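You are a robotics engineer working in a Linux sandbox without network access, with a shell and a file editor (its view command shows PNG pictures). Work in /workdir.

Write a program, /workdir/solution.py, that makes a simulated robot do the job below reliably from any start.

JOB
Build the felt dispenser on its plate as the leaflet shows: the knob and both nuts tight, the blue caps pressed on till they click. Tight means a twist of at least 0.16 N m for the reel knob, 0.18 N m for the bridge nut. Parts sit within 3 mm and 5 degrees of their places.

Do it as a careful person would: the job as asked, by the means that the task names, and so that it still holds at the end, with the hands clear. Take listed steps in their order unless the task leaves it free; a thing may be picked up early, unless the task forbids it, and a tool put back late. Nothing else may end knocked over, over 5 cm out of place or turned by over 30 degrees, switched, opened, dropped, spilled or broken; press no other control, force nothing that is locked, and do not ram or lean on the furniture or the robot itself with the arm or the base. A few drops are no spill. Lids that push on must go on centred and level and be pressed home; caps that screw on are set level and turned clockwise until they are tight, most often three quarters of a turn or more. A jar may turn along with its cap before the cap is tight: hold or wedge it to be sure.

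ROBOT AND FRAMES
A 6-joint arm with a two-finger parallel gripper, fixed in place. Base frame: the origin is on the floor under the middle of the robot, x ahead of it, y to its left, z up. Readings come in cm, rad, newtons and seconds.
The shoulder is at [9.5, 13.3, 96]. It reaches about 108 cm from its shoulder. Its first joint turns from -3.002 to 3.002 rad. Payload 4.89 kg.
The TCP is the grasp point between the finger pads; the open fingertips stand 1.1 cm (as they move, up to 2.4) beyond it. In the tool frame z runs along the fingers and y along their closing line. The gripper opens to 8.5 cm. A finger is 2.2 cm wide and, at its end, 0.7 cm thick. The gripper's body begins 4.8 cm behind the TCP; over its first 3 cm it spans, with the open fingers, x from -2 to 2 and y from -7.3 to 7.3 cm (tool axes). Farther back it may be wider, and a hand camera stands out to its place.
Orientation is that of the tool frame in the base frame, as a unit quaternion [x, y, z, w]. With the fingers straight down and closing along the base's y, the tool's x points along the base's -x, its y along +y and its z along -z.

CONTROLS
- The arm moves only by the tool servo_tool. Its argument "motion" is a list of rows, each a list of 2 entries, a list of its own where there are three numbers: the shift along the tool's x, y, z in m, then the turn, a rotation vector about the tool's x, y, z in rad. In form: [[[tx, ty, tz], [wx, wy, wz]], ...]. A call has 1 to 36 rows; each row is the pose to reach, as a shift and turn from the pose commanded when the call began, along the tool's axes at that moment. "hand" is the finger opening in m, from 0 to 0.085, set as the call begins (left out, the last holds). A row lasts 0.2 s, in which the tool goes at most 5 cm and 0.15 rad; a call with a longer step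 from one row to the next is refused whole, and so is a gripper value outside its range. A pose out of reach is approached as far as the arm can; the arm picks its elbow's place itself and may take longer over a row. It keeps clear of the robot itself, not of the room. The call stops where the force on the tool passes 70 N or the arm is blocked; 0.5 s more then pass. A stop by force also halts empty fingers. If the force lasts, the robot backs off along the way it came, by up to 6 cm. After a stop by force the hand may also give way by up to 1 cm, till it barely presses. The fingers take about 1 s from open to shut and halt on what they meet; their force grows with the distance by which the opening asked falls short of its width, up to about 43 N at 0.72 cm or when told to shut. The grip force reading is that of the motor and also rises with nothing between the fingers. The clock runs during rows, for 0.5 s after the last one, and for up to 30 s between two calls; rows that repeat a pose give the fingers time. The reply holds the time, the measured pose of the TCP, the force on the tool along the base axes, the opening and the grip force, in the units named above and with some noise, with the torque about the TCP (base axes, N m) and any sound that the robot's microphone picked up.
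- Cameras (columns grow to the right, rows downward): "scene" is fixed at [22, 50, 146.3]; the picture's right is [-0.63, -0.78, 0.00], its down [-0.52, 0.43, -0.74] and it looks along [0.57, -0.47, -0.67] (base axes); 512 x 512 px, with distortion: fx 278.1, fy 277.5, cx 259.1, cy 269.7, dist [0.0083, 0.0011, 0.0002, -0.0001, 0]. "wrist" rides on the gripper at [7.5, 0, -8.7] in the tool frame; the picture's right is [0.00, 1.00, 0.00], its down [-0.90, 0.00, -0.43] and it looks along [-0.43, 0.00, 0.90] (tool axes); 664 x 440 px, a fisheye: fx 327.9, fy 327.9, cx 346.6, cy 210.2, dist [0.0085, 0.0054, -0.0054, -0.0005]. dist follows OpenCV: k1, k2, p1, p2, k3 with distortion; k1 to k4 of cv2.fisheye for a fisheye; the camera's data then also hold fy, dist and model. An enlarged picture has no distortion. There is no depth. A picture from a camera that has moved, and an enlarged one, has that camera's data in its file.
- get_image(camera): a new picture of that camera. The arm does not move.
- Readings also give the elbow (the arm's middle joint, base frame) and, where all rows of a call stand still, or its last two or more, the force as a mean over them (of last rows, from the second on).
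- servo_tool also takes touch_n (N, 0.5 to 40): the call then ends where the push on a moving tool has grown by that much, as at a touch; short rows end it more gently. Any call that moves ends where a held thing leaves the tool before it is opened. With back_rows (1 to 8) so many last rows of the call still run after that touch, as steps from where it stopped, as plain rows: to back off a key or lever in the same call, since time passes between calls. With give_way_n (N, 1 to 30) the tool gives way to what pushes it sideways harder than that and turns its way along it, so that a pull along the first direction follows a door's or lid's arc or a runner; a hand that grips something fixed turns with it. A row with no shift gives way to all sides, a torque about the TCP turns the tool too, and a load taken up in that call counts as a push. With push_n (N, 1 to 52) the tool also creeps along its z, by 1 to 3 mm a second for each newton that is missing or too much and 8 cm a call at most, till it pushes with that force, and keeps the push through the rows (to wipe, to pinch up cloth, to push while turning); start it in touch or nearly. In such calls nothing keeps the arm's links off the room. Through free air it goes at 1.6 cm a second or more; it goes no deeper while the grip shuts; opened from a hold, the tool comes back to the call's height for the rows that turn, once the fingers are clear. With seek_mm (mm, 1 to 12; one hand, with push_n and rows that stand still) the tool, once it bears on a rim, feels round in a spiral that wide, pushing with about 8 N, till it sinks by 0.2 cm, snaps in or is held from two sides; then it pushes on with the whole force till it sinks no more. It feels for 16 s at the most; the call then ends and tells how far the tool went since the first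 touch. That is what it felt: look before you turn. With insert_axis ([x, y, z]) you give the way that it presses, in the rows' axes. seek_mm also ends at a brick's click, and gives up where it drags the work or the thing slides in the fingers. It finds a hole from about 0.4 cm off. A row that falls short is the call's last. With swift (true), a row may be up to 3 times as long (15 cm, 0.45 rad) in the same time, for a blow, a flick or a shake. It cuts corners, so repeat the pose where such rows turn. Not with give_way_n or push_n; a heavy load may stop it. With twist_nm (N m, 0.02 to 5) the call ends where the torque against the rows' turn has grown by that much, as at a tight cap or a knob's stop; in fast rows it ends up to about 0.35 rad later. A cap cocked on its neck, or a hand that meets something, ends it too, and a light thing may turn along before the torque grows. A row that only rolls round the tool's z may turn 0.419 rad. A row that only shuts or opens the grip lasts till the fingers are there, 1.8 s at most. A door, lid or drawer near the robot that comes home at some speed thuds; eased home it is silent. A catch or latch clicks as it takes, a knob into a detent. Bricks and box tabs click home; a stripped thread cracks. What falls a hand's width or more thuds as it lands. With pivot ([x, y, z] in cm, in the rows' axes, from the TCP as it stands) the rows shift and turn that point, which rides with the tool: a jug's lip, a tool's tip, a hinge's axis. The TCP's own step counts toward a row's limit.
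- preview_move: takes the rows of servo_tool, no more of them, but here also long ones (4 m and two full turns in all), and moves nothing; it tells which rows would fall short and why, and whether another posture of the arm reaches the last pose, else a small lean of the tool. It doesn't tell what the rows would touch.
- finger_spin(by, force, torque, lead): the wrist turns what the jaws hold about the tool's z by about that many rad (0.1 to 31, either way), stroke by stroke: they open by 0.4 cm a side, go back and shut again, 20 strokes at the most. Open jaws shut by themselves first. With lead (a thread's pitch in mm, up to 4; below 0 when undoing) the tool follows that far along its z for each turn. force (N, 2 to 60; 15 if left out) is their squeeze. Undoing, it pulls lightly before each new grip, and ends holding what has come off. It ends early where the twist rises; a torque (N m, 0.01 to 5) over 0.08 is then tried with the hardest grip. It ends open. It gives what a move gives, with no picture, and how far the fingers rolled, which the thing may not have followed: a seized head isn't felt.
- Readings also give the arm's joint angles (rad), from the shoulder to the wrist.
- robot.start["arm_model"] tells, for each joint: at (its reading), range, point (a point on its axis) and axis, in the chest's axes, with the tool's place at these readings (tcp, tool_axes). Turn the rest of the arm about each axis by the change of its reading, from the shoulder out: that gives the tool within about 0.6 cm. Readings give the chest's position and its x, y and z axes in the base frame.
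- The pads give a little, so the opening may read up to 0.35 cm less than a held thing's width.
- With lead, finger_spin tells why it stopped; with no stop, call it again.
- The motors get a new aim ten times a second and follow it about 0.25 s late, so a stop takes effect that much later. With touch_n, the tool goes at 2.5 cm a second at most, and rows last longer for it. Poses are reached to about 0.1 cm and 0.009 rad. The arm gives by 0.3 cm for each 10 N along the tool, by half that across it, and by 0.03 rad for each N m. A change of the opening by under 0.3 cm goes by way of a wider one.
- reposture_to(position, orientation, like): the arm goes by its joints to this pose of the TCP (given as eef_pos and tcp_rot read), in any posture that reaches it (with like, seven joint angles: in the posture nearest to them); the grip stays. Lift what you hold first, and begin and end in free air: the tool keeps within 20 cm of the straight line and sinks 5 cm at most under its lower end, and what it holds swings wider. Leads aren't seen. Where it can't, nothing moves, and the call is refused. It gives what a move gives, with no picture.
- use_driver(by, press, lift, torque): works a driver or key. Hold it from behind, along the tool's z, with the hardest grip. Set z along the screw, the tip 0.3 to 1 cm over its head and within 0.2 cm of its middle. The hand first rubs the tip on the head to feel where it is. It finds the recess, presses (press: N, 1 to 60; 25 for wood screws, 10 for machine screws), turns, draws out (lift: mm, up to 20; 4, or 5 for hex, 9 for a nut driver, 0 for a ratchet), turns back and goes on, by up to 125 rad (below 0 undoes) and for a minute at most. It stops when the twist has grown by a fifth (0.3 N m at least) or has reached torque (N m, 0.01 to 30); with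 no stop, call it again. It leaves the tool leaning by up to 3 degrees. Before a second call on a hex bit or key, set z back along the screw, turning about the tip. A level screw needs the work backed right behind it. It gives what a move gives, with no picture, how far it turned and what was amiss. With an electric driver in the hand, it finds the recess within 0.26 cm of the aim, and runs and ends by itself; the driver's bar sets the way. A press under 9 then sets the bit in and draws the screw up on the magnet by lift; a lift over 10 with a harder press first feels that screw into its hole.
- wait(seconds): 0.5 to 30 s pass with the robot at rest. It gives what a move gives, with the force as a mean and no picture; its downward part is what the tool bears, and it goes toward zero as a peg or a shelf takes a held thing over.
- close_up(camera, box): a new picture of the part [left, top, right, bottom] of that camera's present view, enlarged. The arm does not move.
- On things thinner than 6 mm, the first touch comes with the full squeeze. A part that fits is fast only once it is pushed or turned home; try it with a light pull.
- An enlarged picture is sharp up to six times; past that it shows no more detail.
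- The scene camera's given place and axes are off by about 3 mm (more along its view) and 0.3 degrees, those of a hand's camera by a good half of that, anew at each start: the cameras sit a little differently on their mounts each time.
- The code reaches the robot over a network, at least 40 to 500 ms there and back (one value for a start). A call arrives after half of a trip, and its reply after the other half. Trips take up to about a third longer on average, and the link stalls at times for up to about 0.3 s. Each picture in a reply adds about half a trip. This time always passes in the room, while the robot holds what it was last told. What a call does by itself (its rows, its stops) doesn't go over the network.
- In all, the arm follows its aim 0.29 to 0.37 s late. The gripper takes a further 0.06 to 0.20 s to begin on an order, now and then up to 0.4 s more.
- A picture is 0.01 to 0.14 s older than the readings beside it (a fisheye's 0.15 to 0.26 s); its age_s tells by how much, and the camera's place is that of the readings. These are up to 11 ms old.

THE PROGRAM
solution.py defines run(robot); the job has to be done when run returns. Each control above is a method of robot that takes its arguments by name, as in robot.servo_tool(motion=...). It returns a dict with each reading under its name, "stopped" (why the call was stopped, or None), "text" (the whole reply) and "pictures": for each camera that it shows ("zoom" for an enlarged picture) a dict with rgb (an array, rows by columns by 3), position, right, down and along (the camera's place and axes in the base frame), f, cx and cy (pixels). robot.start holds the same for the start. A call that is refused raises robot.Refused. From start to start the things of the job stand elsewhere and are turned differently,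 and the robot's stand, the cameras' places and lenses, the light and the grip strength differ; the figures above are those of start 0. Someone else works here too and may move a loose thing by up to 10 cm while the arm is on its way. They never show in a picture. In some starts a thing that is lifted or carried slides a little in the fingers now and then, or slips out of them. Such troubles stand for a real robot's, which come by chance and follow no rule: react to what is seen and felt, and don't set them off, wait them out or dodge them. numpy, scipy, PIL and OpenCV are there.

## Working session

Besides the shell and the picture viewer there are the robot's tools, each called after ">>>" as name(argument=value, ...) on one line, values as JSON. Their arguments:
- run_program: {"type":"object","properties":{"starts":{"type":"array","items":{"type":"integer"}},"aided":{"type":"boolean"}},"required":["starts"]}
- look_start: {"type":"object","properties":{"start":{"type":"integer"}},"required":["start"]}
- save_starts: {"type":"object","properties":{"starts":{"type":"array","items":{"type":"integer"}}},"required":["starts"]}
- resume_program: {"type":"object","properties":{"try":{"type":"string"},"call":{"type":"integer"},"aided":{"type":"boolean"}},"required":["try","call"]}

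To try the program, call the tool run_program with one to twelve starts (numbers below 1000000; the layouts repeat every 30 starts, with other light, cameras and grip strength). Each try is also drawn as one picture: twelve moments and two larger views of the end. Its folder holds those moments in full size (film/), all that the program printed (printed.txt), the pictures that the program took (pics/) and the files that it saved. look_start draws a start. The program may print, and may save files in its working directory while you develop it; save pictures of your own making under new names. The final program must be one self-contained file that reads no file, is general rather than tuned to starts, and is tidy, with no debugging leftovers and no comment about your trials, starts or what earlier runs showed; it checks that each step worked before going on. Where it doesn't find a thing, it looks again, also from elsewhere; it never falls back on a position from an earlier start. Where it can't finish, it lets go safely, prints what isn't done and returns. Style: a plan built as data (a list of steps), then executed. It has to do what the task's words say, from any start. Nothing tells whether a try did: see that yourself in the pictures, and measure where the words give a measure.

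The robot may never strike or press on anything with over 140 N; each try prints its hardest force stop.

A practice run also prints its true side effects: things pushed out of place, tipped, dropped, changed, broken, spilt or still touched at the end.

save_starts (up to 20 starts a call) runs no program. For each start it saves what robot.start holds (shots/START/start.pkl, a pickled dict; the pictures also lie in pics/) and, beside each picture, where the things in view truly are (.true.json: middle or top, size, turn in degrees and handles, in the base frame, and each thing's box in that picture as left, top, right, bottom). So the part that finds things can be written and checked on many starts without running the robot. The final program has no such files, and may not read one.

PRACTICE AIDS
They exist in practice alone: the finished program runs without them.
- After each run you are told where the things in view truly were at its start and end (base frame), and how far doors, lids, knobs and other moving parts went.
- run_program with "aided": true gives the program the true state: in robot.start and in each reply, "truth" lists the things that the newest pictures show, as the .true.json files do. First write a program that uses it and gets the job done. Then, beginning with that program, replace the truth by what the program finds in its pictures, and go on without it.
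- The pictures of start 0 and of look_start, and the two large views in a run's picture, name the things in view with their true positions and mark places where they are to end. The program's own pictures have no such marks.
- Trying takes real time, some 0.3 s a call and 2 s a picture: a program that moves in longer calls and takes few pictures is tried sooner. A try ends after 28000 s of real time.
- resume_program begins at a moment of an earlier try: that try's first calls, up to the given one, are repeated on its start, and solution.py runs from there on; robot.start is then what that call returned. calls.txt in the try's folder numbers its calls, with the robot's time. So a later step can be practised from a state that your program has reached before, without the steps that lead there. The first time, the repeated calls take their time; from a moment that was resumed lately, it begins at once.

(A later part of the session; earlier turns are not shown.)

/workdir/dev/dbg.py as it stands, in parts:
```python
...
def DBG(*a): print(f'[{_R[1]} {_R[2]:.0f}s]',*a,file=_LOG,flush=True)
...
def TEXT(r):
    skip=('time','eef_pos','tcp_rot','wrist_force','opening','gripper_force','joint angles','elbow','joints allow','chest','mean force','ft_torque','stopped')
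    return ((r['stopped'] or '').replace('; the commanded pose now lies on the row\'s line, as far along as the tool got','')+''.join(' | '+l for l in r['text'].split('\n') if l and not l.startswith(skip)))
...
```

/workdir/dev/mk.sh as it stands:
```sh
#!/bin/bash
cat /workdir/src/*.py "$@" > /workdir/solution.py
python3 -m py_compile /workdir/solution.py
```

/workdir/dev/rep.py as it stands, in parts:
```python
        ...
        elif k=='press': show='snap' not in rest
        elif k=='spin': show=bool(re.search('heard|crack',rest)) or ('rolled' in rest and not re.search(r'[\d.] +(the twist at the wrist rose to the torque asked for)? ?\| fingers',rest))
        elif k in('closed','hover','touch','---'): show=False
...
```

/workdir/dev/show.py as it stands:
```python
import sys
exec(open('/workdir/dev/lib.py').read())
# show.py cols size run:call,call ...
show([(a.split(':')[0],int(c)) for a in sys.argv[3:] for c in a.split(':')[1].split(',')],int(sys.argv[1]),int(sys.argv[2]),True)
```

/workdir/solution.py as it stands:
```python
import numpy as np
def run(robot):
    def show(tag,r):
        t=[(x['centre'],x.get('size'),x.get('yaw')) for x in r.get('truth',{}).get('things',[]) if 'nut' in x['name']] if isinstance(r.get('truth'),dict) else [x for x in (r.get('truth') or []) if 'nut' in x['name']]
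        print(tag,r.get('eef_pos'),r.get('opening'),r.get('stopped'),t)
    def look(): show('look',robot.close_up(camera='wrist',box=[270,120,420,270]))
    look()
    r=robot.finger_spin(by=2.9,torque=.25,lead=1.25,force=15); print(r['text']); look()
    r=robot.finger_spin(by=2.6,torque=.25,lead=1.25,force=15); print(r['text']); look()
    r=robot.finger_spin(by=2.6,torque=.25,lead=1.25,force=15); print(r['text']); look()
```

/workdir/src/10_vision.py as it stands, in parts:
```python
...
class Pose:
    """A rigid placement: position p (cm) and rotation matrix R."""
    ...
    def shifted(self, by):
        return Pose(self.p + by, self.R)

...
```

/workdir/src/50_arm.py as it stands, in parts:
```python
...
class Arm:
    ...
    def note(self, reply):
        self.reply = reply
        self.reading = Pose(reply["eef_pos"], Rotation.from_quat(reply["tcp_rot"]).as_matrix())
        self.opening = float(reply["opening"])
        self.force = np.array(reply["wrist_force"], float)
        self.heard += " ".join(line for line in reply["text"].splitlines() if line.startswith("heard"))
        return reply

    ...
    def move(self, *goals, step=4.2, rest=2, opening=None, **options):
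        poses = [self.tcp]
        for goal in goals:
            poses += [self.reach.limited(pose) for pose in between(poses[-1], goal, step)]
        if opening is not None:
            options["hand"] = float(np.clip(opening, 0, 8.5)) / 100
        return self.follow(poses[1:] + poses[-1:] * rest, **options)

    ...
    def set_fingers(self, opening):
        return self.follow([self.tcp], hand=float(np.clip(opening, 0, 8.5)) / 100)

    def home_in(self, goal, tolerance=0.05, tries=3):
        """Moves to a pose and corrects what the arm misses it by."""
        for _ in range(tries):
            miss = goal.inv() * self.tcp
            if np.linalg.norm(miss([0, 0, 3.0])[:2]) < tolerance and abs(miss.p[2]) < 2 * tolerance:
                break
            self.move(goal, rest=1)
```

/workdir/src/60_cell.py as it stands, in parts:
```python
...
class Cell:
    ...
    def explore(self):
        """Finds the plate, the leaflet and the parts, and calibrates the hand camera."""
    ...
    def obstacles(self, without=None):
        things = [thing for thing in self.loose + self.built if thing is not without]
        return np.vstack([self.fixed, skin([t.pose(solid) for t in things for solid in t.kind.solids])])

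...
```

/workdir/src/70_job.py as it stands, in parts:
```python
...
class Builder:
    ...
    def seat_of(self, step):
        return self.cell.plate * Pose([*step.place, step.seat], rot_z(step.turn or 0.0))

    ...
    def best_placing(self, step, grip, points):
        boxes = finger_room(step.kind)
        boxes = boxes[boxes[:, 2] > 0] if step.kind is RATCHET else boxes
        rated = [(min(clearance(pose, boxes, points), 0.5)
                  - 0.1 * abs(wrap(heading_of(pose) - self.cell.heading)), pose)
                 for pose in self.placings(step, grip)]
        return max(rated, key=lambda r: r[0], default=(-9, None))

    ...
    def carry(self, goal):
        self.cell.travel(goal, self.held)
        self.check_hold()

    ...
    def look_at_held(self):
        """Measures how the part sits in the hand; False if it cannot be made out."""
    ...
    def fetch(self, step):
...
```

```bash
cd /workdir && grep -h -E " (touch|spin) " runs/014_*/dbg.txt | cut -c1-200 | sed -e 's/the twist at the wrist rose to the torque asked for/TQ/' | head -70; ls runs/014_start34 runs/014_start34/film; cat runs/014_start34/printed.txt
```

```text
[132 273s]  touch [-0.01  0.06  0.82] [-0.2  0.7  0.3]
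[133 340s]  spin [0.02 0.09 0.57] 4.8  | fingers rolled: 18.151 | strokes: 7
[134 408s]  spin [-0.03 -0.02  0.45] 4.8  | fingers rolled: 15.708 | strokes: 6
[135 444s]  spin [0.04 0.08 0.46] 4.84 TQ | fingers rolled: 3.526 | strokes: 4
[227 643s]  touch [-0.03 -0.01  0.77] [-0.1  0.2  0.8]
[228 710s]  spin [-0.04 -0.02  0.52] 3.84  | fingers rolled: 18.5 | strokes: 7
[229 774s]  spin [-0.05 -0.01  0.25] 3.84  | fingers rolled: 15.708 | strokes: 6
[230 809s]  spin [-0.04 -0.01  0.21] 3.84 TQ | fingers rolled: 3.543 | strokes: 4
[243 832s]  touch [ 0.02 -0.01  0.74] [ 0.   0.6 -0.2]
[244 898s]  spin [0.07 0.04 0.37] 3.88  | fingers rolled: 18.5 | strokes: 7
[245 961s]  spin [0.05 0.03 0.07] 3.88  | fingers rolled: 15.708 | strokes: 6
[246 997s]  spin [ 0.02 -0.01 -0.1 ] 3.97 TQ | fingers rolled: 3.962 | strokes: 4
[116 186s]  touch [0.01 0.01 0.77] [-3.1 -0.9  1. ]
[117 253s]  spin [-0.05  0.    0.47] 4.8  | fingers rolled: 18.5 | strokes: 7
[118 317s]  spin [-0.05  0.02  0.17] 4.8  | fingers rolled: 15.708 | strokes: 6
[119 352s]  spin [0.   0.06 0.17] 4.83 TQ | fingers rolled: 3.159 | strokes: 4
[212 492s]  touch [0.11 0.02 1.13] [ 0.3 -0.2 -0.3]
[213 557s]  spin [0.01 0.04 0.78] 4.02  | fingers rolled: 18.675 | strokes: 7
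[214 618s]  spin [0.02 0.03 0.63] 3.9  | fingers rolled: 15.708 | strokes: 6
[215 695s]  spin [0.05 0.1  0.56] 3.93  | fingers rolled: 11.449 | strokes: 8
[216 759s]  spin [0.02 0.03 0.45] 3.97  | fingers rolled: 13.614 | strokes: 6
[217 823s]  spin [0.02 0.02 0.42] 3.89  | fingers rolled: 8.186 | strokes: 7
[230 842s]  touch [0.1  0.   1.03] [ 0.9 -0.1 -0.8]
[231 906s]  spin [-0.02  0.07  0.93] 3.89  | fingers rolled: 18.85 | strokes: 7
[232 968s]  spin [-0.03  0.07  0.66] 3.89  | fingers rolled: 15.708 | strokes: 6
[233 1017s]  spin [-0.01  0.04  0.6 ] 3.91 it turns too hard, or the strokes slip, at about 0.27 N m | fingers rolled: 6.929 | strokes: 5
[119 212s]  touch [0.02 0.02 0.78] [ 0.2  0.7 -1.6]
[120 279s]  spin [0.   0.02 0.61] 4.8  | fingers rolled: 18.5 | strokes: 7
[121 347s]  spin [0.01 0.02 0.43] 4.8  | fingers rolled: 15.708 | strokes: 6
[122 383s]  spin [0.02 0.05 0.41] 4.8 TQ | fingers rolled: 3.159 | strokes: 4
[209 537s]  touch [-0.01 -0.01  0.76] [ 0.4 -1.2  0.3]
[210 603s]  spin [-0.06  0.    0.41] 3.84  | fingers rolled: 18.675 | strokes: 7
[211 666s]  spin [-0.1  -0.01  0.13] 3.84  | fingers rolled: 15.708 | strokes: 6
[212 702s]  spin [-0.06  0.01  0.07] 3.89 TQ | fingers rolled: 3.526 | strokes: 4
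[227 727s]  touch [-0.02 -0.04  0.76] [ 0.5 -0.1 -0.2]
[228 793s]  spin [ 0.05 -0.08  0.43] 3.84  | fingers rolled: 18.85 | strokes: 7
[229 856s]  spin [-0.02 -0.09  0.29] 3.84  | fingers rolled: 15.708 | strokes: 6
[230 892s]  spin [ 0.01 -0.05  0.26] 3.84 TQ | fingers rolled: 3.822 | strokes: 4
[114 220s]  touch [ 0.04 -0.05  0.77] [-0.4 -0.1 -0.1]
[115 291s]  spin [-0.06 -0.05  0.51] 4.82  | fingers rolled: 18.326 | strokes: 7
[116 359s]  spin [-0.07 -0.04  0.29] 4.82  | fingers rolled: 15.708 | strokes: 6
[117 396s]  spin [-0.03 -0.03  0.24] 4.82 TQ | fingers rolled: 3.578 | strokes: 4
[201 552s]  touch [0.01 0.01 0.76] [-0.4 -0.1 -0.3]
[202 618s]  spin [-0.03 -0.03  0.52] 3.9  | fingers rolled: 18.675 | strokes: 7
[203 682s]  spin [0.06 0.01 0.2 ] 3.9  | fingers rolled: 15.708 | strokes: 6
[204 744s]  spin [-0.04  0.01  0.12] 3.98 TQ | fingers rolled: 7.365 | strokes: 7
[217 767s]  touch [-0.    0.03  0.77] [-0.2  0.   0.4]
[218 833s]  spin [-0.07 -0.01  0.47] 3.83  | fingers rolled: 18.675 | strokes: 7
[219 898s]  spin [-0.08  0.02  0.32] 3.87  | fingers rolled: 15.708 | strokes: 6
[220 961s]  spin [-0.14  0.01  0.27] 3.87  | fingers rolled: 9.442 | strokes: 7
[221 1028s]  spin [-0.14  0.03  0.15] 3.97  | fingers rolled: 12.409 | strokes: 6
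[222 1064s]  spin [-0.13  0.02  0.14] 3.86 TQ | fingers rolled: 3.159 | strokes: 4
[135 255s]  touch [0.02 0.01 0.78] [-0.8  0.   0.6]
[136 323s]  spin [-0.02  0.03  0.58] 4.76  | fingers rolled: 18.5 | strokes: 7
[137 392s]  spin [-0.04  0.06  0.36] 4.82  | fingers rolled: 15.708 | strokes: 6
[138 429s]  spin [-0.03  0.03  0.29] 4.76 TQ | fingers rolled: 3.159 | strokes: 4
[249 646s]  touch [-0.06 -0.03  0.75] [-0.1 -0.3  0.2]
[250 712s]  spin [-0.08 -0.05  0.49] 3.86  | fingers rolled: 18.675 | strokes: 7
[251 777s]  spin [-0.09 -0.04  0.18] 3.84  | fingers rolled: 15.708 | strokes: 6
[252 812s]  spin [-0.08 -0.03  0.11] 3.84 TQ | fingers rolled: 3.508 | strokes: 4
[267 836s]  touch [-0.03 -0.04  0.75] [-0.2  1.3  0.6]
[268 902s]  spin [ 0.02 -0.    0.54] 3.84  | fingers rolled: 18.85 | strokes: 7
[269 967s]  spin [-0.03 -0.03  0.29] 3.84  | fingers rolled: 15.708 | strokes: 6
[270 1002s]  spin [-0.07 -0.01  0.25] 3.84 TQ | fingers rolled: 3.595 | strokes: 4
[117 198s]  touch [ 0.   -0.02  0.78] [-0.4 -0.4 -0.7]
[118 267s]  spin [ 0.   -0.1   0.53] 4.79  | fingers rolled: 18.675 | strokes: 7
[119 333s]  spin [-0.04  0.02  0.36] 4.79  | fingers rolled: 15.708 | strokes: 6
[120 369s]  spin [-0.03  0.02  0.35] 4.77 TQ | fingers rolled: 3.159 | strokes: 4
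[219 532s]  touch [-0.01  0.05  1.1 ] [-0.4  0.8 -0.3]
[220 597s]  spin [ 0.03 -0.07  0.82] 3.85  | fingers rolled: 18.85 | strokes: 7
runs/014_start34:
calls.txt
dbg.txt
film
film.png
kept.pkl
pics
printed.txt
snap.pkl
solution.py

runs/014_start34/film:
00_0s.png
01_27s.png
02_64s.png
03_92s.png
04_121s.png
05_152s.png
06_194s.png
07_244s.png
08_447s.png
09_553s.png
10_771s.png
11_931s.png
```

```bash
cd /workdir && for d in runs/01[2-4]_*; do echo "$d: $(grep -E ' held |LOST|left the tool' $d/dbg.txt | python3 -c "
import sys,re
o=[];k=0
for l in sys.stdin:
    if 'held [' in l:
        k+=1
        n=[float(x) for x in re.findall(r'-?\d+\.\d*|-?\d+',l.split('held')[1])]
        if max(map(abs,n[:3]))>.17 or max(map(abs,n[3:6]))>1.5: o.append('%d:%s'%(k,n[:6]))
    elif 'LOST' in l: o.append('LOST@%d'%k)
print(k,' '.join(o))")"; done; grep -n -B6 -A6 "LOST" runs/014_*/dbg.txt | cut -c1-260
```

```text
runs/012_start1: 0 
runs/012_start3: 0 
runs/012_start4: 0 
runs/012_start9: 0 
runs/013_start1: 7 2:[0.02, -0.02, 0.23, -0.0, 0.1, 2.2]
runs/013_start3: 17 
runs/013_start4: 5 
runs/013_start9: 0 
runs/014_start10: 17 
runs/014_start11: 16 2:[0.09, 0.03, 0.16, 0.0, 2.1, 1.3] 6:[-0.0, 0.02, 0.2, 0.1, -0.4, -1.9] 11:[0.02, 0.03, 0.22, -0.9, 0.1, -0.2] LOST@15
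runs/014_start12: 17 10:[0.01, 0.0, 0.5, -0.3, -0.0, 0.0]
runs/014_start14: 17 
runs/014_start30: 17 2:[-0.04, -0.01, 0.04, -0.2, 0.5, -3.2] 6:[-0.02, 0.0, 0.03, -0.2, -0.5, -2.3] 17:[-0.02, -0.01, -0.23, 0.0, 0.4, 0.0]
runs/014_start31: 17 
runs/014_start34: 18 7:[-0.02, 0.03, -0.04, -0.2, -0.8, 2.3]
runs/014_start39: 17 
runs/014_start43: 17 
runs/014_start6: 17 
runs/014_start7: 17 
runs/014_start8: 17 11:[-0.05, 0.02, 0.27, -0.6, -0.1, 0.2] LOST@13 16:[-0.11, 0.01, 0.58, 0.4, 0.0, -0.0]
runs/014_start11/dbg.txt-149-[267 1069s]  check [-0.03  0.02  0.  ] -0.0 0.9
runs/014_start11/dbg.txt-150-[267 1069s] --- step 15
runs/014_start11/dbg.txt-151-[269 1071s] grip axle cap [24.4  5.9] 0.6 [5.86 0.   0.   0.   1.2 ]
runs/014_start11/dbg.txt-152-[271 1073s]  near [0.01 0.01] 0.96
runs/014_start11/dbg.txt-153-[273 1078s]  closed 1.76 24.9 [ 0.03 -0.    2.83] [ 0.1 -0.9 -0.1]
runs/014_start11/dbg.txt-154-[274 1081s]       ~ {} stopped in row 12: the held thing left the tool; the commanded pose is now the measured one | heard: thud, thud
runs/014_start11/dbg.txt:155:[274 1081s]  LOST at [-0.5  5.1 16.4] 0.0 stopped in row 12: the held thing left the tool; the commanded pose is now the measured one | heard: thud, thud
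runs/014_start11/dbg.txt-156-[279 1088s] grip axle cap [39.6 -1.4] 0.6 [5.6 0.  0.  0.  1.2]
runs/014_start11/dbg.txt-157-[281 1091s]  near [0.01 0.03] 0.95
runs/014_start11/dbg.txt-158-[284 1096s]  closed 1.8 25.2 [ 0.04 -0.05  2.93] [ 0.2 -0.7  0.6]
runs/014_start11/dbg.txt-159-[286 1100s]    held [-0.    0.03  0.01] [-0.2  0.2  0. ] 0.98 1.8
runs/014_start11/dbg.txt-160-[288 1103s]  hover 0.3 -0.0 [ 0.04 -0.05  0.  ]
runs/014_start11/dbg.txt-161-[289 1104s]  down [0.01 0.   0.03] [1.4 1.4 4.2] False
--
runs/014_start8/dbg.txt-134-[239 1116s]  check [ 0.   -0.01  0.01] -0.0 0.81
runs/014_start8/dbg.txt-135-[239 1116s] --- step 13
runs/014_start8/dbg.txt-136-[241 1120s] grip guide roller [40.3 -5.7] 0.6 [5.46 0.   0.   0.   1.2 ]
runs/014_start8/dbg.txt-137-[243 1123s]  near [ 0.01 -0.03] 0.85
runs/014_start8/dbg.txt-138-[245 1129s]  closed 3.01 21.8 [-0.01 -0.02  3.37] [-0.5  1.1  0.4]
runs/014_start8/dbg.txt-139-[246 1132s]       ~ {} stopped in row 13: the held thing left the tool; the commanded pose is now the measured one | heard: thud
runs/014_start8/dbg.txt:140:[246 1132s]  LOST at [14.2  1.2 17.3] 0.02 stopped in row 13: the held thing left the tool; the commanded pose is now the measured one | heard: thud
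runs/014_start8/dbg.txt-141-[251 1140s] grip guide roller [27.6 -3.6] 0.6 [5.64 0.   0.   0.   1.2 ]
runs/014_start8/dbg.txt-142-[253 1143s]  near [-0.01  0.  ] 0.89
runs/014_start8/dbg.txt-143-[255 1149s]  closed 3.06 21.6 [-0.02 -0.03  3.4 ] [-0.1  1.1  0.1]
runs/014_start8/dbg.txt-144-[257 1154s]    held [ 0.02  0.01 -0.06] [-0.1 -0.2 -0. ] 0.99 3.06
runs/014_start8/dbg.txt-145-[258 1156s]  hover 0.43 -0.69 [ 0.   -0.01  0.  ]
runs/014_start8/dbg.txt-146-[259 1159s]  down [ 0.04 -0.04  0.02] [-0.6  0.9  6.6] False
```

```bash
cd /workdir && cat > dev/e1.py <<'EOF'

def truth_of(reply,name,near):
    t=[x for x in reply.get('truth',[]) if name in x['name']]
    if not t: return None
    x=min(t,key=lambda x:np.linalg.norm(np.array(x['centre'])-near))
    return (np.array(x['centre'])-near).round(2), round(x.get('tilt',0),1), round(x['yaw'])
def run(robot):
    b=Builder(robot); b.cell.explore(); arm,cell=b.arm,b.cell
    rng=np.random.default_rng(int(robot.start['eef_pos'][0]*1000))
    step=PLAN[11]
    b.fetch(step)
    seat=b.seat_of(step); mid=seat(up(1.0))
    for k in range(9):
        rating, goal = b.best_placing(step, b.held[1], cell.obstacles())
        entry = step.entry - step.seat
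        b.carry(goal.shifted(up(entry + 1.0)))
        if not b.look_at_held(): break
        goal=b.aim(step,goal)
        off=np.r_[rng.normal(size=2)*0.04,0]
        g=goal.shifted(off)
        arm.move(g.shifted(up(entry + 0.4)), rest=1); arm.home_in(g.shifted(up(entry + 0.4)), 0.07, 2)
        arm.move(g, step=0.25, rest=0, touch_n=6)
        DBG("T touch",off[:2].round(2),(arm.tcp.p - goal.p).round(2), arm.force, truth_of(arm.reply,'nut',mid))
        arm.note(robot.finger_spin(by=4.5, torque=0.24, lead=1.25, force=15))
        DBG("T  spin", (arm.tcp.p - goal.p).round(2), arm.opening, TEXT(arm.reply), truth_of(arm.reply,'nut',mid))
        if arm.opening<2: break
        arm.note(robot.finger_spin(by=-9, lead=-1.25, force=15))
        DBG("T  undo", (arm.tcp.p - goal.p).round(2), arm.opening, TEXT(arm.reply), truth_of(arm.reply,'nut',mid))
        arm.set_fingers(0)
        t=truth_of(arm.reply,'nut',mid)
        held=arm.tcp.inv()*Pose(seat.p+(t[0] if t else up(0.8)),np.eye(3)); held.p[1]=0
        b.held=(NUT,held)
        arm.move(arm.tcp.shifted(up(1.2)),step=0.3,touch_n=12)
        if arm.reply['stopped']: DBG('T still fast'); break
EOF
dev/mk.sh dev/e1.py dev/dbg.py
```

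```text
(no output)
```

>>> run_program(starts=[34,64,4,2,3,5], aided=true)

```text
start 34: the program ran to its end; ended at 379 s after 71 calls; force stops 0; side effects: none; picture: runs/016_start34/film.png
truly, at the start (base frame, cm): ratchet wheel middle [76.0, 37.9, 75.0], turned 112.0 degrees; pawl middle [49.4, 34.3, 75.4], turned 60.0 degrees; reel flange middle [67.7, 26.1, 75.3], turned 2.0 degrees; reel flange middle [63.2, 41.9, 75.3], turned -94.0 degrees; felt reel middle [49.9, 24.5, 75.1], turned 140.0 degrees; guide roller middle [76.1, -8.0, 75.5], turned 110.0 degrees; spacer middle [63.9, -24.5, 76.5], turned -65.0 degrees; guide roller middle [53.7, -14.0, 75.5], turned 95.0 degrees; spacer middle [60.5, -15.5, 76.5], turned -161.0 degrees; knurled roller middle [66.5, -18.3, 75.5], turned 44.0 degrees; pinch roller middle [48.2, -16.5, 75.5], turned -58.0 degrees; bridge bar middle [80.5, -15.7, 74.6], turned 90.0 degrees; reel knob middle [69.3, 2.8, 75.5], turned 152.0 degrees; axle cap middle [77.8, -33.2, 74.8], turned -49.0 degrees; bridge nut middle [63.0, -31.2, 75.0], turned -128.0 degrees; axle cap middle [68.3, -32.3, 74.8], turned -9.0 degrees
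truly, at the end (base frame, cm): ratchet wheel middle [76.0, 37.9, 75.0], turned 112.0 degrees; pawl middle [49.4, 34.3, 75.4], turned 60.0 degrees; reel flange middle [67.7, 26.1, 75.3], turned 2.0 degrees; felt reel middle [49.9, 24.5, 75.1], turned 140.0 degrees; guide roller middle [76.1, -8.0, 75.5], turned 110.0 degrees; spacer middle [63.9, -24.5, 76.5], turned -65.0 degrees; guide roller middle [53.7, -14.0, 75.5], turned 95.0 degrees; spacer middle [60.5, -15.5, 76.5], turned -161.0 degrees; knurled roller middle [66.5, -18.3, 75.5], turned 44.0 degrees; pinch roller middle [48.2, -16.5, 75.5], turned -58.0 degrees; bridge bar middle [80.5, -15.7, 74.6], turned 90.0 degrees; reel knob middle [69.3, 2.8, 75.5], turned 152.0 degrees; axle cap middle [77.8, -33.2, 74.8], turned -49.0 degrees; bridge nut middle [65.2, -0.5, 84.9], turned 101.0 degrees; axle cap middle [68.3, -32.3, 74.8], turned -9.0 degrees; bridge nut middle [49.2, -28.1, 75.0], turned -97.0 degrees

start 64: the program ran to its end; ended at 665 s after 114 calls; force stops 0; side effects: none; picture: runs/016_start64/film.png
truly, at the start (base frame, cm): ratchet wheel middle [76.0, 38.0, 75.0], turned 112.0 degrees; pawl middle [49.4, 34.3, 75.4], turned 60.0 degrees; reel flange middle [67.7, 26.1, 75.3], turned 2.0 degrees; reel flange middle [63.2, 42.0, 75.3], turned -94.0 degrees; felt reel middle [49.9, 24.6, 75.1], turned 140.0 degrees; guide roller middle [76.1, -7.9, 75.5], turned 110.0 degrees; spacer middle [63.9, -24.5, 76.5], turned -65.0 degrees; guide roller middle [53.7, -14.0, 75.5], turned 95.0 degrees; spacer middle [60.5, -15.5, 76.5], turned -161.0 degrees; knurled roller middle [66.5, -18.2, 75.5], turned 44.0 degrees; pinch roller middle [48.2, -16.5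, 75.5], turned -58.0 degrees; bridge bar middle [80.5, -15.7, 74.6], turned 90.0 degrees; reel knob middle [69.3, 2.8, 75.5], turned 152.0 degrees; axle cap middle [77.8, -33.2, 74.8], turned -49.0 degrees; bridge nut middle [63.0, -31.1, 75.0], turned -128.0 degrees; axle cap middle [68.3, -32.2, 74.8], turned -9.0 degrees
truly, at the end (base frame, cm): ratchet wheel middle [76.0, 38.0, 75.0], turned 112.0 degrees; pawl middle [49.4, 34.3, 75.4], turned 60.0 degrees; reel flange middle [67.7, 26.1, 75.3], turned 2.0 degrees; reel flange middle [63.2, 42.0, 75.3], turned -94.0 degrees; felt reel middle [49.9, 24.6, 75.1], turned 140.0 degrees; guide roller middle [76.1, -7.9, 75.5], turned 110.0 degrees; spacer middle [63.9, -24.5, 76.5], turned -65.0 degrees; guide roller middle [53.7, -14.0, 75.5], turned 95.0 degrees; spacer middle [60.5, -15.5, 76.5], turned -161.0 degrees; knurled roller middle [66.5, -18.2, 75.5], turned 44.0 degrees; pinch roller middle [48.2, -16.5, 75.5], turned -58.0 degrees; bridge bar middle [80.5, -15.7, 74.6], turned 90.0 degrees; reel knob middle [69.3, 2.8, 75.5], turned 152.0 degrees; axle cap middle [77.8, -33.2, 74.8], turned -49.0 degrees; bridge nut middle [65.2, -0.5, 84.9], turned -43.0 degrees; axle cap middle [68.3, -32.2, 74.8], turned -9.0 degrees

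start 4: the program ran to its end; ended at 614 s after 109 calls; force stops 0; side effects: none; picture: runs/016_start4/film.png
truly, at the start (base frame, cm): ratchet wheel middle [76.0, 38.0, 75.0], turned 112.0 degrees; pawl middle [49.4, 34.3, 75.4], turned 60.0 degrees; reel flange middle [67.7, 26.1, 75.3], turned 2.0 degrees; reel flange middle [63.2, 42.0, 75.3], turned -94.0 degrees; felt reel middle [49.9, 24.6, 75.1], turned 140.0 degrees; guide roller middle [76.1, -7.9, 75.5], turned 110.0 degrees; spacer middle [63.9, -24.5, 76.5], turned -65.0 degrees; guide roller middle [53.7, -14.0, 75.5], turned 95.0 degrees; spacer middle [60.5, -15.5, 76.5], turned -161.0 degrees; knurled roller middle [66.5, -18.2, 75.5], turned 44.0 degrees; pinch roller middle [48.2, -16.5, 75.5], turned -58.0 degrees; bridge bar middle [80.5, -15.7, 74.6], turned 90.0 degrees; reel knob middle [69.3, 2.8, 75.5], turned 152.0 degrees; axle cap middle [77.8, -33.2, 74.8], turned -49.0 degrees; bridge nut middle [63.0, -31.1, 75.0], turned -128.0 degrees; axle cap middle [68.3, -32.2, 74.8], turned -9.0 degrees
truly, at the end (base frame, cm): ratchet wheel middle [76.0, 38.0, 75.0], turned 112.0 degrees; pawl middle [49.4, 34.3, 75.4], turned 60.0 degrees; reel flange middle [67.7, 26.1, 75.3], turned 2.0 degrees; reel flange middle [63.2, 42.0, 75.3], turned -94.0 degrees; felt reel middle [49.9, 24.6, 75.1], turned 140.0 degrees; guide roller middle [76.1, -7.9, 75.5], turned 110.0 degrees; spacer middle [63.9, -24.5, 76.5], turned -65.0 degrees; guide roller middle [53.7, -14.0, 75.5], turned 95.0 degrees; spacer middle [60.5, -15.5, 76.5], turned -161.0 degrees; knurled roller middle [66.5, -18.2, 75.5], turned 44.0 degrees; pinch roller middle [48.2, -16.5,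 75.5], turned -58.0 degrees; bridge bar middle [80.5, -15.7, 74.6], turned 90.0 degrees; reel knob middle [69.3, 2.8, 75.5], turned 152.0 degrees; axle cap middle [77.8, -33.2, 74.8], turned -49.0 degrees; bridge nut middle [65.2, -0.5, 84.9], turned -103.0 degrees; axle cap middle [68.3, -32.2, 74.8], turned -9.0 degrees

start 2: the program ran to its end; ended at 571 s after 105 calls; force stops 0; side effects: ff nut0 is still touched; picture: runs/016_start2/film.png
truly, at the start (base frame, cm): ratchet wheel middle [42.1, 33.5, 75.0], turned -93.0 degrees; pawl middle [63.6, 33.2, 75.4], turned 177.0 degrees; reel flange middle [54.1, 27.7, 75.3], turned -95.0 degrees; reel flange middle [57.8, 42.4, 75.3], turned 90.0 degrees; felt reel middle [75.3, 41.5, 75.1], turned -16.0 degrees; guide roller middle [40.8, 1.7, 75.5], turned -63.0 degrees; spacer middle [52.5, -30.3, 76.5], turned -103.0 degrees; guide roller middle [66.8, -30.6, 75.5], turned -135.0 degrees; spacer middle [51.4, -36.9, 76.5], turned 78.0 degrees; knurled roller middle [54.6, -18.4, 75.5], turned 80.0 degrees; pinch roller middle [70.8, -20.8, 75.5], turned -143.0 degrees; bridge bar middle [67.5, -8.2, 74.6], turned -39.0 degrees; reel knob middle [65.7, 25.8, 75.5], turned 109.0 degrees; axle cap middle [43.8, -35.1, 74.8], turned 122.0 degrees; bridge nut middle [48.6, -25.8, 75.0], turned -162.0 degrees; axle cap middle [48.2, -18.4, 74.8], turned -27.0 degrees
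truly, at the end (base frame, cm): ratchet wheel middle [42.1, 33.5, 75.0], turned -93.0 degrees; pawl middle [63.6, 33.2, 75.4], turned 177.0 degrees; reel flange middle [54.1, 27.7, 75.3], turned -95.0 degrees; reel flange middle [57.8, 42.4, 75.3], turned 90.0 degrees; felt reel middle [75.3, 41.5, 75.1], turned -16.0 degrees; guide roller middle [40.8, 1.7, 75.5], turned -63.0 degrees; spacer middle [52.5, -30.3, 76.5], turned -103.0 degrees; guide roller middle [66.8, -30.6, 75.5], turned -135.0 degrees; spacer middle [51.4, -36.9, 76.5], turned 78.0 degrees; knurled roller middle [54.6, -18.4, 75.5], turned 80.0 degrees; pinch roller middle [70.8, -20.8, 75.5], turned -143.0 degrees; bridge bar middle [67.5, -8.2, 74.6], turned -39.0 degrees; reel knob middle [65.7, 25.8, 75.5], turned 109.0 degrees; axle cap middle [43.8, -35.1, 74.8], turned 122.0 degrees; bridge nut middle [60.2, -0.5, 84.8], turned 92.0 degrees; axle cap middle [48.2, -18.4, 74.8], turned -27.0 degrees

start 3: the program ran to its end; ended at 691 s after 111 calls; force stops 0; side effects: none; picture: runs/016_start3/film.png
truly, at the start (base frame, cm): ratchet wheel middle [89.2, 22.0, 75.0], turned -4.0 degrees; pawl middle [50.1, -6.0, 75.4], turned -92.0 degrees; reel flange middle [68.6, 17.8, 75.3], turned -89.0 degrees; reel flange middle [56.3, 33.4, 75.3], turned -2.0 degrees; felt reel middle [79.0, -9.1, 75.1], turned -139.0 degrees; guide roller middle [67.8, -44.4, 75.5], turned -147.0 degrees; spacer middle [55.3, -32.8, 76.5], turned -78.0 degrees; guide roller middle [77.0, -31.7, 75.5], turned -73.0 degrees; spacer middle [51.1, -53.1, 76.5], turned 158.0 degrees; knurled roller middle [50.5, -16.3, 75.5], turned -116.0 degrees; pinch roller middle [58.1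, -46.0, 75.5], turned -89.0 degrees; bridge bar middle [79.1, -44.9, 74.6], turned -148.0 degrees; reel knob middle [73.6, 8.9, 75.5], turned 4.0 degrees; axle cap middle [62.3, -29.1, 74.8], turned -173.0 degrees; bridge nut middle [60.7, -36.9, 75.0], turned 120.0 degrees; axle cap middle [61.1, -50.5, 74.8], turned -72.0 degrees
truly, at the end (base frame, cm): ratchet wheel middle [89.2, 22.0, 75.0], turned -4.0 degrees; pawl middle [50.1, -6.0, 75.4], turned -92.0 degrees; reel flange middle [68.6, 17.8, 75.3], turned -89.0 degrees; reel flange middle [56.3, 33.4, 75.3], turned -2.0 degrees; felt reel middle [79.0, -9.1, 75.1], turned -139.0 degrees; guide roller middle [67.8, -44.4, 75.5], turned -147.0 degrees; spacer middle [55.3, -32.8, 76.5], turned -78.0 degrees; guide roller middle [77.0, -31.7, 75.5], turned -73.0 degrees; spacer middle [51.1, -53.1, 76.5], turned 158.0 degrees; knurled roller middle [50.5, -16.3, 75.5], turned -116.0 degrees; pinch roller middle [58.1, -46.0, 75.5], turned -89.0 degrees; bridge bar middle [79.1, -44.9, 74.6], turned -148.0 degrees; reel knob middle [73.6, 8.9, 75.5], turned 4.0 degrees; axle cap middle [62.3, -29.1, 74.8], turned -173.0 degrees; bridge nut middle [70.2, -15.5, 84.9], turned -134.0 degrees; axle cap middle [61.1, -50.5, 74.8], turned -72.0 degrees

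start 5: the program ran to its end; ended at 443 s after 87 calls; force stops 0; side effects: ff nut0 is still touched; picture: runs/016_start5/film.png
truly, at the start (base frame, cm): ratchet wheel middle [48.9, 47.7, 75.0], turned 131.0 degrees; pawl middle [58.3, 51.1, 75.4], turned 72.0 degrees; reel flange middle [50.9, 28.7, 75.3], turned 81.0 degrees; reel flange middle [63.7, 37.6, 75.3], turned 172.0 degrees; felt reel middle [84.4, 39.9, 75.1], turned -15.0 degrees; guide roller middle [42.3, 17.7, 75.5], turned -137.0 degrees; spacer middle [45.1, -10.5, 76.5], turned -106.0 degrees; guide roller middle [55.9, -44.8, 75.5], turned -13.0 degrees; spacer middle [65.3, -29.8, 76.5], turned 76.0 degrees; knurled roller middle [50.1, -31.2, 75.5], turned -90.0 degrees; pinch roller middle [55.3, -17.0, 75.5], turned -39.0 degrees; bridge bar middle [79.5, -25.4, 74.6], turned -70.0 degrees; reel knob middle [65.6, 26.9, 75.5], turned 39.0 degrees; axle cap middle [46.1, -38.3, 74.8], turned 68.0 degrees; bridge nut middle [63.5, -34.6, 75.0], turned 91.0 degrees; axle cap middle [45.1, -15.3, 74.8], turned -94.0 degrees
truly, at the end (base frame, cm): ratchet wheel middle [48.9, 47.7, 75.0], turned 131.0 degrees; pawl middle [58.3, 51.1, 75.4], turned 72.0 degrees; reel flange middle [50.9, 28.7, 75.3], turned 81.0 degrees; reel flange middle [63.7, 37.6, 75.3], turned 172.0 degrees; felt reel middle [84.4, 39.9, 75.1], turned -15.0 degrees; guide roller middle [42.3, 17.7, 75.5], turned -137.0 degrees; spacer middle [45.1, -10.5, 76.5], turned -106.0 degrees; guide roller middle [55.9, -44.8, 75.5], turned -13.0 degrees; spacer middle [65.3, -29.8, 76.5], turned 76.0 degrees; knurled roller middle [50.1, -31.2, 75.5], turned -90.0 degrees; pinch roller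 middle [55.3, -17.0, 75.5], turned -39.0 degrees; bridge bar middle [79.5, -25.4, 74.6], turned -70.0 degrees; reel knob middle [65.6, 26.9, 75.5], turned 39.0 degrees; bridge nut middle [65.2, -0.5, 84.9], turned 125.0 degrees; axle cap middle [45.1, -15.3, 74.8], turned -94.0 degrees; bridge nut middle [63.5, -19.0, 75.0], turned 50.0 degrees
```

```bash
cd /workdir && for d in runs/016_*; do echo == $d; grep -E " T |Error|held \[" $d/dbg.txt | sed -e 's/fingers rolled/fr/; s/strokes/st/; s/array//' | grep -v "held \[" | cut -c1-190 | head -14; done | head -90
```

```text
== runs/016_start2
[42 70s] T touch [-0.06 -0.04] [ 0.02 -0.02  0.83] [ 0.  -0.2  0.3] (([0.02, 0.08, 0.74]), 0, -127)
[43 88s] T  spin [ 0.05 -0.    0.73] 3.84  | fr: 4.503 | st: 3 (([0.02, 0.08, 0.64]), 0, -24)
[44 138s] T  undo [-0.02  0.06  0.89] 3.84  | fr: -9.006 | st: 6 (([0.02, 0.08, 0.74]), 0, 97)
[51 149s] T touch [ 0.01 -0.02] [-0.02 -0.01  0.78] [ 0.7  0.4 -0.2] (([0.02, 0.08, 0.74]), 0, 22)
[52 168s] T  spin [-0.05 -0.01  0.68] 3.84  | fr: 4.503 | st: 3 (([0.02, 0.08, 0.64]), 0, 124)
[53 191s] T  undo [-0.07  0.11  1.3 ] 2.58 it has come off its thread and is still held | fr: -6.981 | st: 3 (([0.02, 0.18, 1.24]), 2, 164)
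[61 205s] T touch [ 0.03 -0.03] [ 0.03 -0.06  0.76] [-0.3  0.   0.3] (([0.02, 0.08, 0.74]), 0, 19)
[62 224s] T  spin [-0.01 -0.07  0.64] 3.88  | fr: 4.503 | st: 3 (([0.02, 0.08, 0.64]), 0, 121)
[63 271s] T  undo [-0.02 -0.05  1.44] 2.55 it has come off its thread and is still held | fr: -9.006 | st: 6 (([0.02, 0.08, 1.34]), 1, -120)
[69 280s] T touch [-0.   -0.01] [0.04 0.01 0.79] [-0.6  0.7  0. ] (([0.02, 0.08, 0.74]), 0, 165)
[70 299s] T  spin [0.   0.02 0.73] 3.81  | fr: 4.503 | st: 3 (([0.02, 0.08, 0.64]), 0, -93)
[71 336s] T  undo [ 0.07 -0.01  1.48] 2.55 it has come off its thread and is still held | fr: -9.006 | st: 4 (([0.02, 0.18, 1.34]), 2, 63)
[77 346s] T touch [-0.05 -0.06] [ 0.01 -0.04  0.79] [ 2.3 -1.8  0.3] (([0.02, 0.08, 0.74]), 0, -12)
[78 365s] T  spin [ 0.1  -0.05  0.72] 3.83  | fr: 4.503 | st: 3 (([0.02, 0.08, 0.64]), 0, 90)
== runs/016_start3
[40 65s] T touch [ 0.04 -0.01] [0.04 0.08 0.72] [-0.9 -0.5  1.1] (([0.01, 0.04, 0.73]), 0, 150)
[41 85s] T  spin [0.07 0.09 0.64] 3.86  | fr: 4.503 | st: 3 (([0.01, 0.04, 0.63]), 0, -108)
[42 126s] T  undo [0.06 0.09 0.87] 3.86  | fr: -9.006 | st: 4 (([0.01, 0.04, 0.73]), 0, 45)
[48 137s] T touch [-0.02 -0.04] [ 0.   -0.    0.76] [0.3 0.1 0.5] (([0.01, 0.04, 0.73]), 0, -35)
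[49 156s] T  spin [-0.05 -0.02  0.68] 3.84  | fr: 4.503 | st: 3 (([0.01, 0.04, 0.63]), 0, 67)
[50 181s] T  undo [-0.04  0.05  1.31] 2.58 it has come off its thread and is still held | fr: -6.807 | st: 3 (([0.01, 0.04, 1.33]), 1, 97)
[56 192s] T touch [0.   0.02] [0.   0.04 0.69] [-0.2  0.2  0.4] (([0.01, 0.04, 0.73]), 0, -33)
[57 212s] T  spin [0.   0.01 0.62] 3.86  | fr: 4.503 | st: 3 (([0.01, 0.04, 0.63]), 0, 69)
[58 263s] T  undo [0.04 0.06 0.83] 3.86  | fr: -9.006 | st: 6 (([0.01, 0.04, 0.73]), 0, -168)
[65 274s] T touch [0.08 0.08] [0.06 0.06 0.73] [-0.6  0.   0.3] (([0.01, 0.04, 0.73]), 0, 113)
[66 294s] T  spin [0.   0.06 0.65] 3.85  | fr: 4.503 | st: 3 (([0.01, 0.04, 0.63]), 0, -144)
[67 318s] T  undo [0.   0.08 1.19] 2.62 it has come off its thread and is still held | fr: -6.807 | st: 3 (([0.01, 0.04, 1.23]), 2, -114)
[73 330s] T touch [-0.01 -0.06] [-0.03  0.    0.7 ] [2.  2.  1.6] (([0.01, 0.04, 0.73]), 0, 117)
[74 349s] T  spin [0.01 0.05 0.6 ] 3.83  | fr: 4.503 | st: 3 (([0.01, 0.04, 0.63]), 0, -141)
== runs/016_start34
[41 83s] T touch [ 0.03 -0.02] [-0.01 -0.03  0.77] [0.2 0.1 0.7] (([-0.02, -0.08,  0.79]), 0, -98)
[42 103s] T  spin [-0.11 -0.08  0.68] 3.89  | fr: 4.503 | st: 3 (([-0.02, -0.08,  0.69]), 0, 3)
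[43 146s] T  undo [-0.12 -0.1   0.8 ] 3.83  | fr: -9.006 | st: 4 (([-0.02, -0.08,  0.79]), 0, 156)
[50 160s] T touch [-0.11  0.02] [-0.06 -0.    0.8 ] [-0.4 -0.7 -1.3] (([-0.02, -0.08,  0.89]), 0, 81)
[51 179s] T  spin [-0.06  0.17  1.2 ] 3.87  | fr: 4.503 | st: 3 (([-0.02, -0.08,  0.79]), 0, -168)
[52 214s] T  undo [0.09 0.02 1.79] 2.6 it has come off its thread and is still held | fr: -6.824 | st: 5 (([-0.02, -0.08,  1.29]), 2, -175)
[59 229s] T touch [0.02 0.02] [-0.   -0.01  0.72] [-0.4  0.4 -0.1] (([-0.02, -0.08,  0.79]), 0, 45)
[60 249s] T  spin [ 0.12 -0.02  0.62] 3.88  | fr: 4.503 | st: 3 (([-0.02, -0.08,  0.69]), 0, 148)
[61 291s] T  undo [ 0.1  -0.03  0.92] 3.92  | fr: -9.006 | st: 4 (([-0.02, -0.08,  0.79]), 0, -56)
[67 304s] T touch [-0.07  0.08] [-0.01  0.04  0.77] [-0.3  0.  -0.8] (([-0.02, -0.08,  0.79]), 0, -131)
[68 323s] T  spin [0.03 0.04 0.77] 3.89  | fr: 4.503 | st: 3 (([-0.02, -0.08,  0.69]), 0, -27)
[69 375s] T  undo [-0.14 -0.01  1.06] 3.93  | fr: -9.006 | st: 6 (([-0.02, -0.08,  0.79]), 0, 99)
[71 379s] T still fast
== runs/016_start4
[45 73s] T touch [ 0.02 -0.02] [ 0.07 -0.02  0.71] [ 0.1 -0.1  0.5] (([ 0.07, -0.1 ,  0.73]), 0, -68)
[46 92s] T  spin [ 0.1  -0.05  0.64] 3.88  | fr: 4.503 | st: 3 (([ 0.07, -0.1 ,  0.63]), 0, 34)
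[47 142s] T  undo [0.09 0.   0.81] 3.88  | fr: -9.006 | st: 6 (([ 0.07, -0.1 ,  0.73]), 0, 157)
[53 153s] T touch [-0.03 -0.04] [ 0.01 -0.02  0.72] [0.2 1.1 0.1] (([ 0.07, -0.1 ,  0.73]), 0, 76)
[54 172s] T  spin [-0.05 -0.04  0.65] 3.88  | fr: 4.503 | st: 3 (([ 0.07, -0.1 ,  0.63]), 0, 178)
[55 223s] T  undo [-0.03 -0.01  0.83] 3.91  | fr: -9.006 | st: 6 (([ 0.07, -0.1 ,  0.73]), 0, -59)
[61 233s] T touch [-0.02 -0.07] [-0.02 -0.    0.74] [ 1.   0.4 -0.5] (([ 0.07, -0.1 ,  0.73]), 0, -133)
[62 252s] T  spin [-0.01  0.05  0.69] 3.91  | fr: 4.503 | st: 3 (([ 0.07, -0.1 ,  0.63]), 0, -30)
[63 294s] T  undo [ 0.01 -0.    0.92] 3.91  | fr: -9.006 | st: 4 (([0.07, 0.  , 0.73]), 0, 126)
[69 304s] T touch [-0.02  0.02] [-0.01 -0.02  0.75] [ 0.6 -0.3 -0.1] (([ 0.07, -0.1 ,  0.73]), 0, 47)
[70 323s] T  spin [-0.   -0.01  0.68] 3.98  | fr: 4.503 | st: 3 (([ 0.07, -0.1 ,  0.63]), 0, 151)
[71 375s] T  undo [ 0.01 -0.    0.97] 3.97  | fr: -9.006 | st: 6 (([ 0.07, -0.1 ,  0.73]), 0, -85)
[77 385s] T touch [ 0.03 -0.02] [ 0.02 -0.02  0.74] [ 0.2  0.8 -0.4] (([ 0.07, -0.1 ,  0.73]), 0, -160)
[78 404s] T  spin [ 0.04 -0.03  0.65] 3.85  | fr: 4.503 | st: 3 (([ 0.07, -0.1 ,  0.63]), 0, -58)
== runs/016_start5
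[42 70s] T touch [ 0.03 -0.01] [-0.02  0.03  0.73] [-0.4 -0.2 -0.1] (([0.02, 0.08, 0.8 ]), 0, 156)
[43 88s] T  spin [-0.07  0.01  0.69] 3.82  | fr: 4.503 | st: 3 (([0.02, 0.08, 0.7 ]), 0, -102)
[44 112s] T  undo [-0.04  0.03  1.33] 2.53 it has come off its thread and is still held | fr: -6.807 | st: 3 (([0.02, 0.08, 1.4 ]), 1, -72)
[50 123s] T touch [ 0.03 -0.03] [ 0.07 -0.    0.89] [-2.3  1.1 -0.6] (([0.02, 0.08, 1.  ]), 0, 158)
[51 142s] T  spin [-0.   -0.    1.01] 3.89  | fr: 4.503 | st: 3 (([0.02, 0.08, 0.8 ]), 0, -108)
[52 176s] T  undo [ 0.01 -0.04  1.62] 2.61 it has come off its thread and is still held | fr: -6.824 | st: 5 (([0.02, 0.08, 1.3 ]), 1, -114)
[58 188s] T touch [ 0.07 -0.03] [0.01 0.03 0.73] [ 0.2 -0.1  0.8] (([0.02, 0.08, 0.8 ]), 0, 110)
[59 207s] T  spin [0.05 0.   0.64] 3.83  | fr: 4.503 | st: 3 (([0.02, 0.08, 0.7 ]), 0, -148)
[60 230s] T  undo [0.02 0.04 1.24] 2.55 it has come off its thread and is still held | fr: -6.807 | st: 3 (([0.02, 0.08, 1.3 ]), 3, -119)
[66 241s] T touch [-0.1  -0.01] [ 0.01 -0.01  0.74] [ 1.1 -1.5  0.7] (([0.02, 0.08, 0.8 ]), 0, 110)
[67 260s] T  spin [-0.03  0.06  0.66] 3.84  | fr: 4.503 | st: 3 (([0.02, 0.08, 0.7 ]), 0, -149)
[68 307s] T  undo [ 0.04 -0.03  1.38] 2.59 it has come off its thread and is still held | fr: -9.006 | st: 6 (([0.02, 0.08, 1.4 ]), 3, -31)
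[74 317s] T touch [0.01 0.07] [-0.    0.02  0.77] [ 0.  -0.7  0.4] (([0.02, 0.08, 0.8 ]), 0, -106)
[75 336s] T  spin [-0.01 -0.03  0.71] 3.87  | fr: 4.503 | st: 3 (([0.02, 0.08, 0.7 ]), 0, -3)
== runs/016_start64
[43 72s] T touch [-0.04 -0.03] [0.01 0.03 0.76] [-0.1  0.2 -0.2] (([-0.02,  0.05,  0.76]), 0, -104)
[44 90s] T  spin [-0.06  0.01  0.68] 3.85  | fr: 4.503 | st: 3 (([-0.02,  0.05,  0.66]), 0, -2)
[45 131s] T  undo [-0.12  0.09  0.92] 3.85  | fr: -9.006 | st: 4 (([-0.02,  0.05,  0.76]), 0, 153)
[51 141s] T touch [0.01 0.02] [ 0.02 -0.02  0.74] [0.1 0.1 0.4] (([-0.02,  0.05,  0.76]), 0, 79)
[52 160s] T  spin [-0.03  0.02  0.67] 3.86  | fr: 4.503 | st: 3 (([-0.02,  0.05,  0.66]), 0, -179)
[53 184s] T  undo [-0.07 -0.08  1.29] 2.55 it has come off its thread and is still held | fr: -6.807 | st: 3 (([-0.12,  0.05,  1.26]), 2, -150)
[61 197s] T touch [0.01 0.  ] [0.01 0.04 0.78] [-0.8 -0.2  0.6] (([-0.02,  0.05,  0.76]), 0, 76)
[62 216s] T  spin [0.04 0.01 0.73] 3.83  | fr: 4.503 | st: 3 (([-0.02,  0.05,  0.66]), 0, 177)
[63 257s] T  undo [ 0.02 -0.03  0.95] 3.83  | fr: -9.006 | st: 4 (([-0.02,  0.05,  0.76]), 0, -27)
[69 268s] T touch [-0.04  0.05] [0.03 0.03 0.74] [-1.1 -0.7 -0.4] (([-0.02,  0.05,  0.76]), 0, -102)
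[70 286s] T  spin [0.09 0.05 0.66] 3.85  | fr: 4.503 | st: 3 (([-0.02,  0.05,  0.66]), 0, 0)
[71 310s] T  undo [0.06 0.03 1.27] 2.58 it has come off its thread and is still held | fr: -6.981 | st: 3 (([-0.02,  0.15,  1.26]), 3, 39)
[77 322s] T touch [0.02 0.  ] [0.04 0.01 0.72] [0.7 0.5 0.6] (([-0.02,  0.05,  0.76]), 0, -106)
[78 341s] T  spin [ 0.05 -0.02  0.64] 3.83  | fr: 4.503 | st: 3 (([-0.02,  0.05,  0.66]), 0, -4)
```

```bash
cd /workdir
grep -A12 "grip pawl" runs/014_start30/dbg.txt | cut -c1-150; grep -h -A10 "grip pawl" runs/014_*/dbg.txt | grep -E "held|check" | cut -c1-90
```

```text
[48 84s] grip pawl [-23.6  16.3] 0.49 [3.79 0.   0.   0.   1.2 ]
[50 90s]  near [-0.01  0.02] 0.98
[54 98s]  closed 1.76 43.2 [ 0.04 -0.07  3.52] [ 0.  -1.1  0.4]
[56 105s]    held [-0.04 -0.01  0.04] [-0.2  0.5 -3.2] 0.95 1.76
[57 107s]  hover 0.37 0.19 [ 0.    0.05 -0.02]
[58 110s]  down [-0.05  0.03 -0.05] [ 1.  -5.1  2.7] False
[58 110s]  done True [-0.05  0.03 -0.05]
[61 113s]  check [0.03 0.02 0.02] -3.2 1.0
[61 113s] --- step 2
[63 116s] grip reel flange [-23.4  -2.9] 0.6 [0.3 0.  0.  0.  1.2]
[65 119s]  near [-0.02  0.  ] 0.98
[68 126s]  closed 2.36 43.9 [-0.08  0.02  3.29] [-0.4  0.3 -0.6]
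[70 129s]    held [ 0.03 -0.01 -0.01] [ 0.1 -0.2  0. ] 0.94 2.36
[61 132s]    held [0.03 0.   0.02] [-0.5  0.4 -0.5] 0.94 1.81
[66 140s]  check [-0.01  0.02  0.04] -0.8 0.95
[54 92s]    held [0.09 0.03 0.16] [0.  2.1 1.3] 0.98 1.75
[60 100s]  check [-0.02  0.04 -0.02] -0.1 0.98
[55 101s]    held [ 0.04 -0.   -0.03] [-0.2  0.4  0.2] 0.98 1.8
[60 109s]  check [0.01 0.01 0.03] 0.6 0.98
[53 108s]    held [-0.01  0.04  0.01] [-0.1  0.2 -0. ] 0.98 1.78
[59 117s]  check [-0.03 -0.02  0.03] -0.1 0.99
[56 105s]    held [-0.04 -0.01  0.04] [-0.2  0.5 -3.2] 0.95 1.76
[61 113s]  check [0.03 0.02 0.02] -3.2 1.0
[53 92s]    held [ 0.05  0.01 -0.03] [-0.5  0.5  0.4] 0.98 1.77
[58 99s]  check [-0.03 -0.02  0.03] 0.3 0.98
[53 108s]    held [-0.01  0.05  0.08] [-0.3  0.6  0.1] 0.98 1.81
[58 116s]  check [-0.02 -0.04  0.03] 0.4 0.98
[55 99s]    held [ 0.01  0.03 -0.01] [-0.3  0.1  0. ] 0.98 1.76
[60 106s]  check [-0.02  0.05  0.01] 0.3 0.97
[54 102s]    held [0.02 0.02 0.04] [-0.5  0.   0.2] 0.93 1.8
[60 110s]  check [-0.01  0.04 -0.02] -0.2 0.95
[64 112s]    held [-0.    0.04  0.01] [-0.5 -0.2 -0.7] 0.97 1.76
[69 118s]  check [-0.   -0.05 -0.03] -0.5 0.97
[56 109s]    held [ 0.05  0.02 -0.02] [-0.5  0.7  0.3] 0.96 1.76
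[61 117s]  check [0.03 0.01 0.06] -0.0 0.97
[54 113s]    held [-0.01  0.02  0.03] [-0.3  0.3  0.1] 0.99 1.79
[60 123s]  check [ 0.03 -0.02  0.01] -0.3 0.98
```

```bash
cd /workdir && python3 dev/show.py 3 520 014_start30:50,56,61
```

```text
(no output)
```

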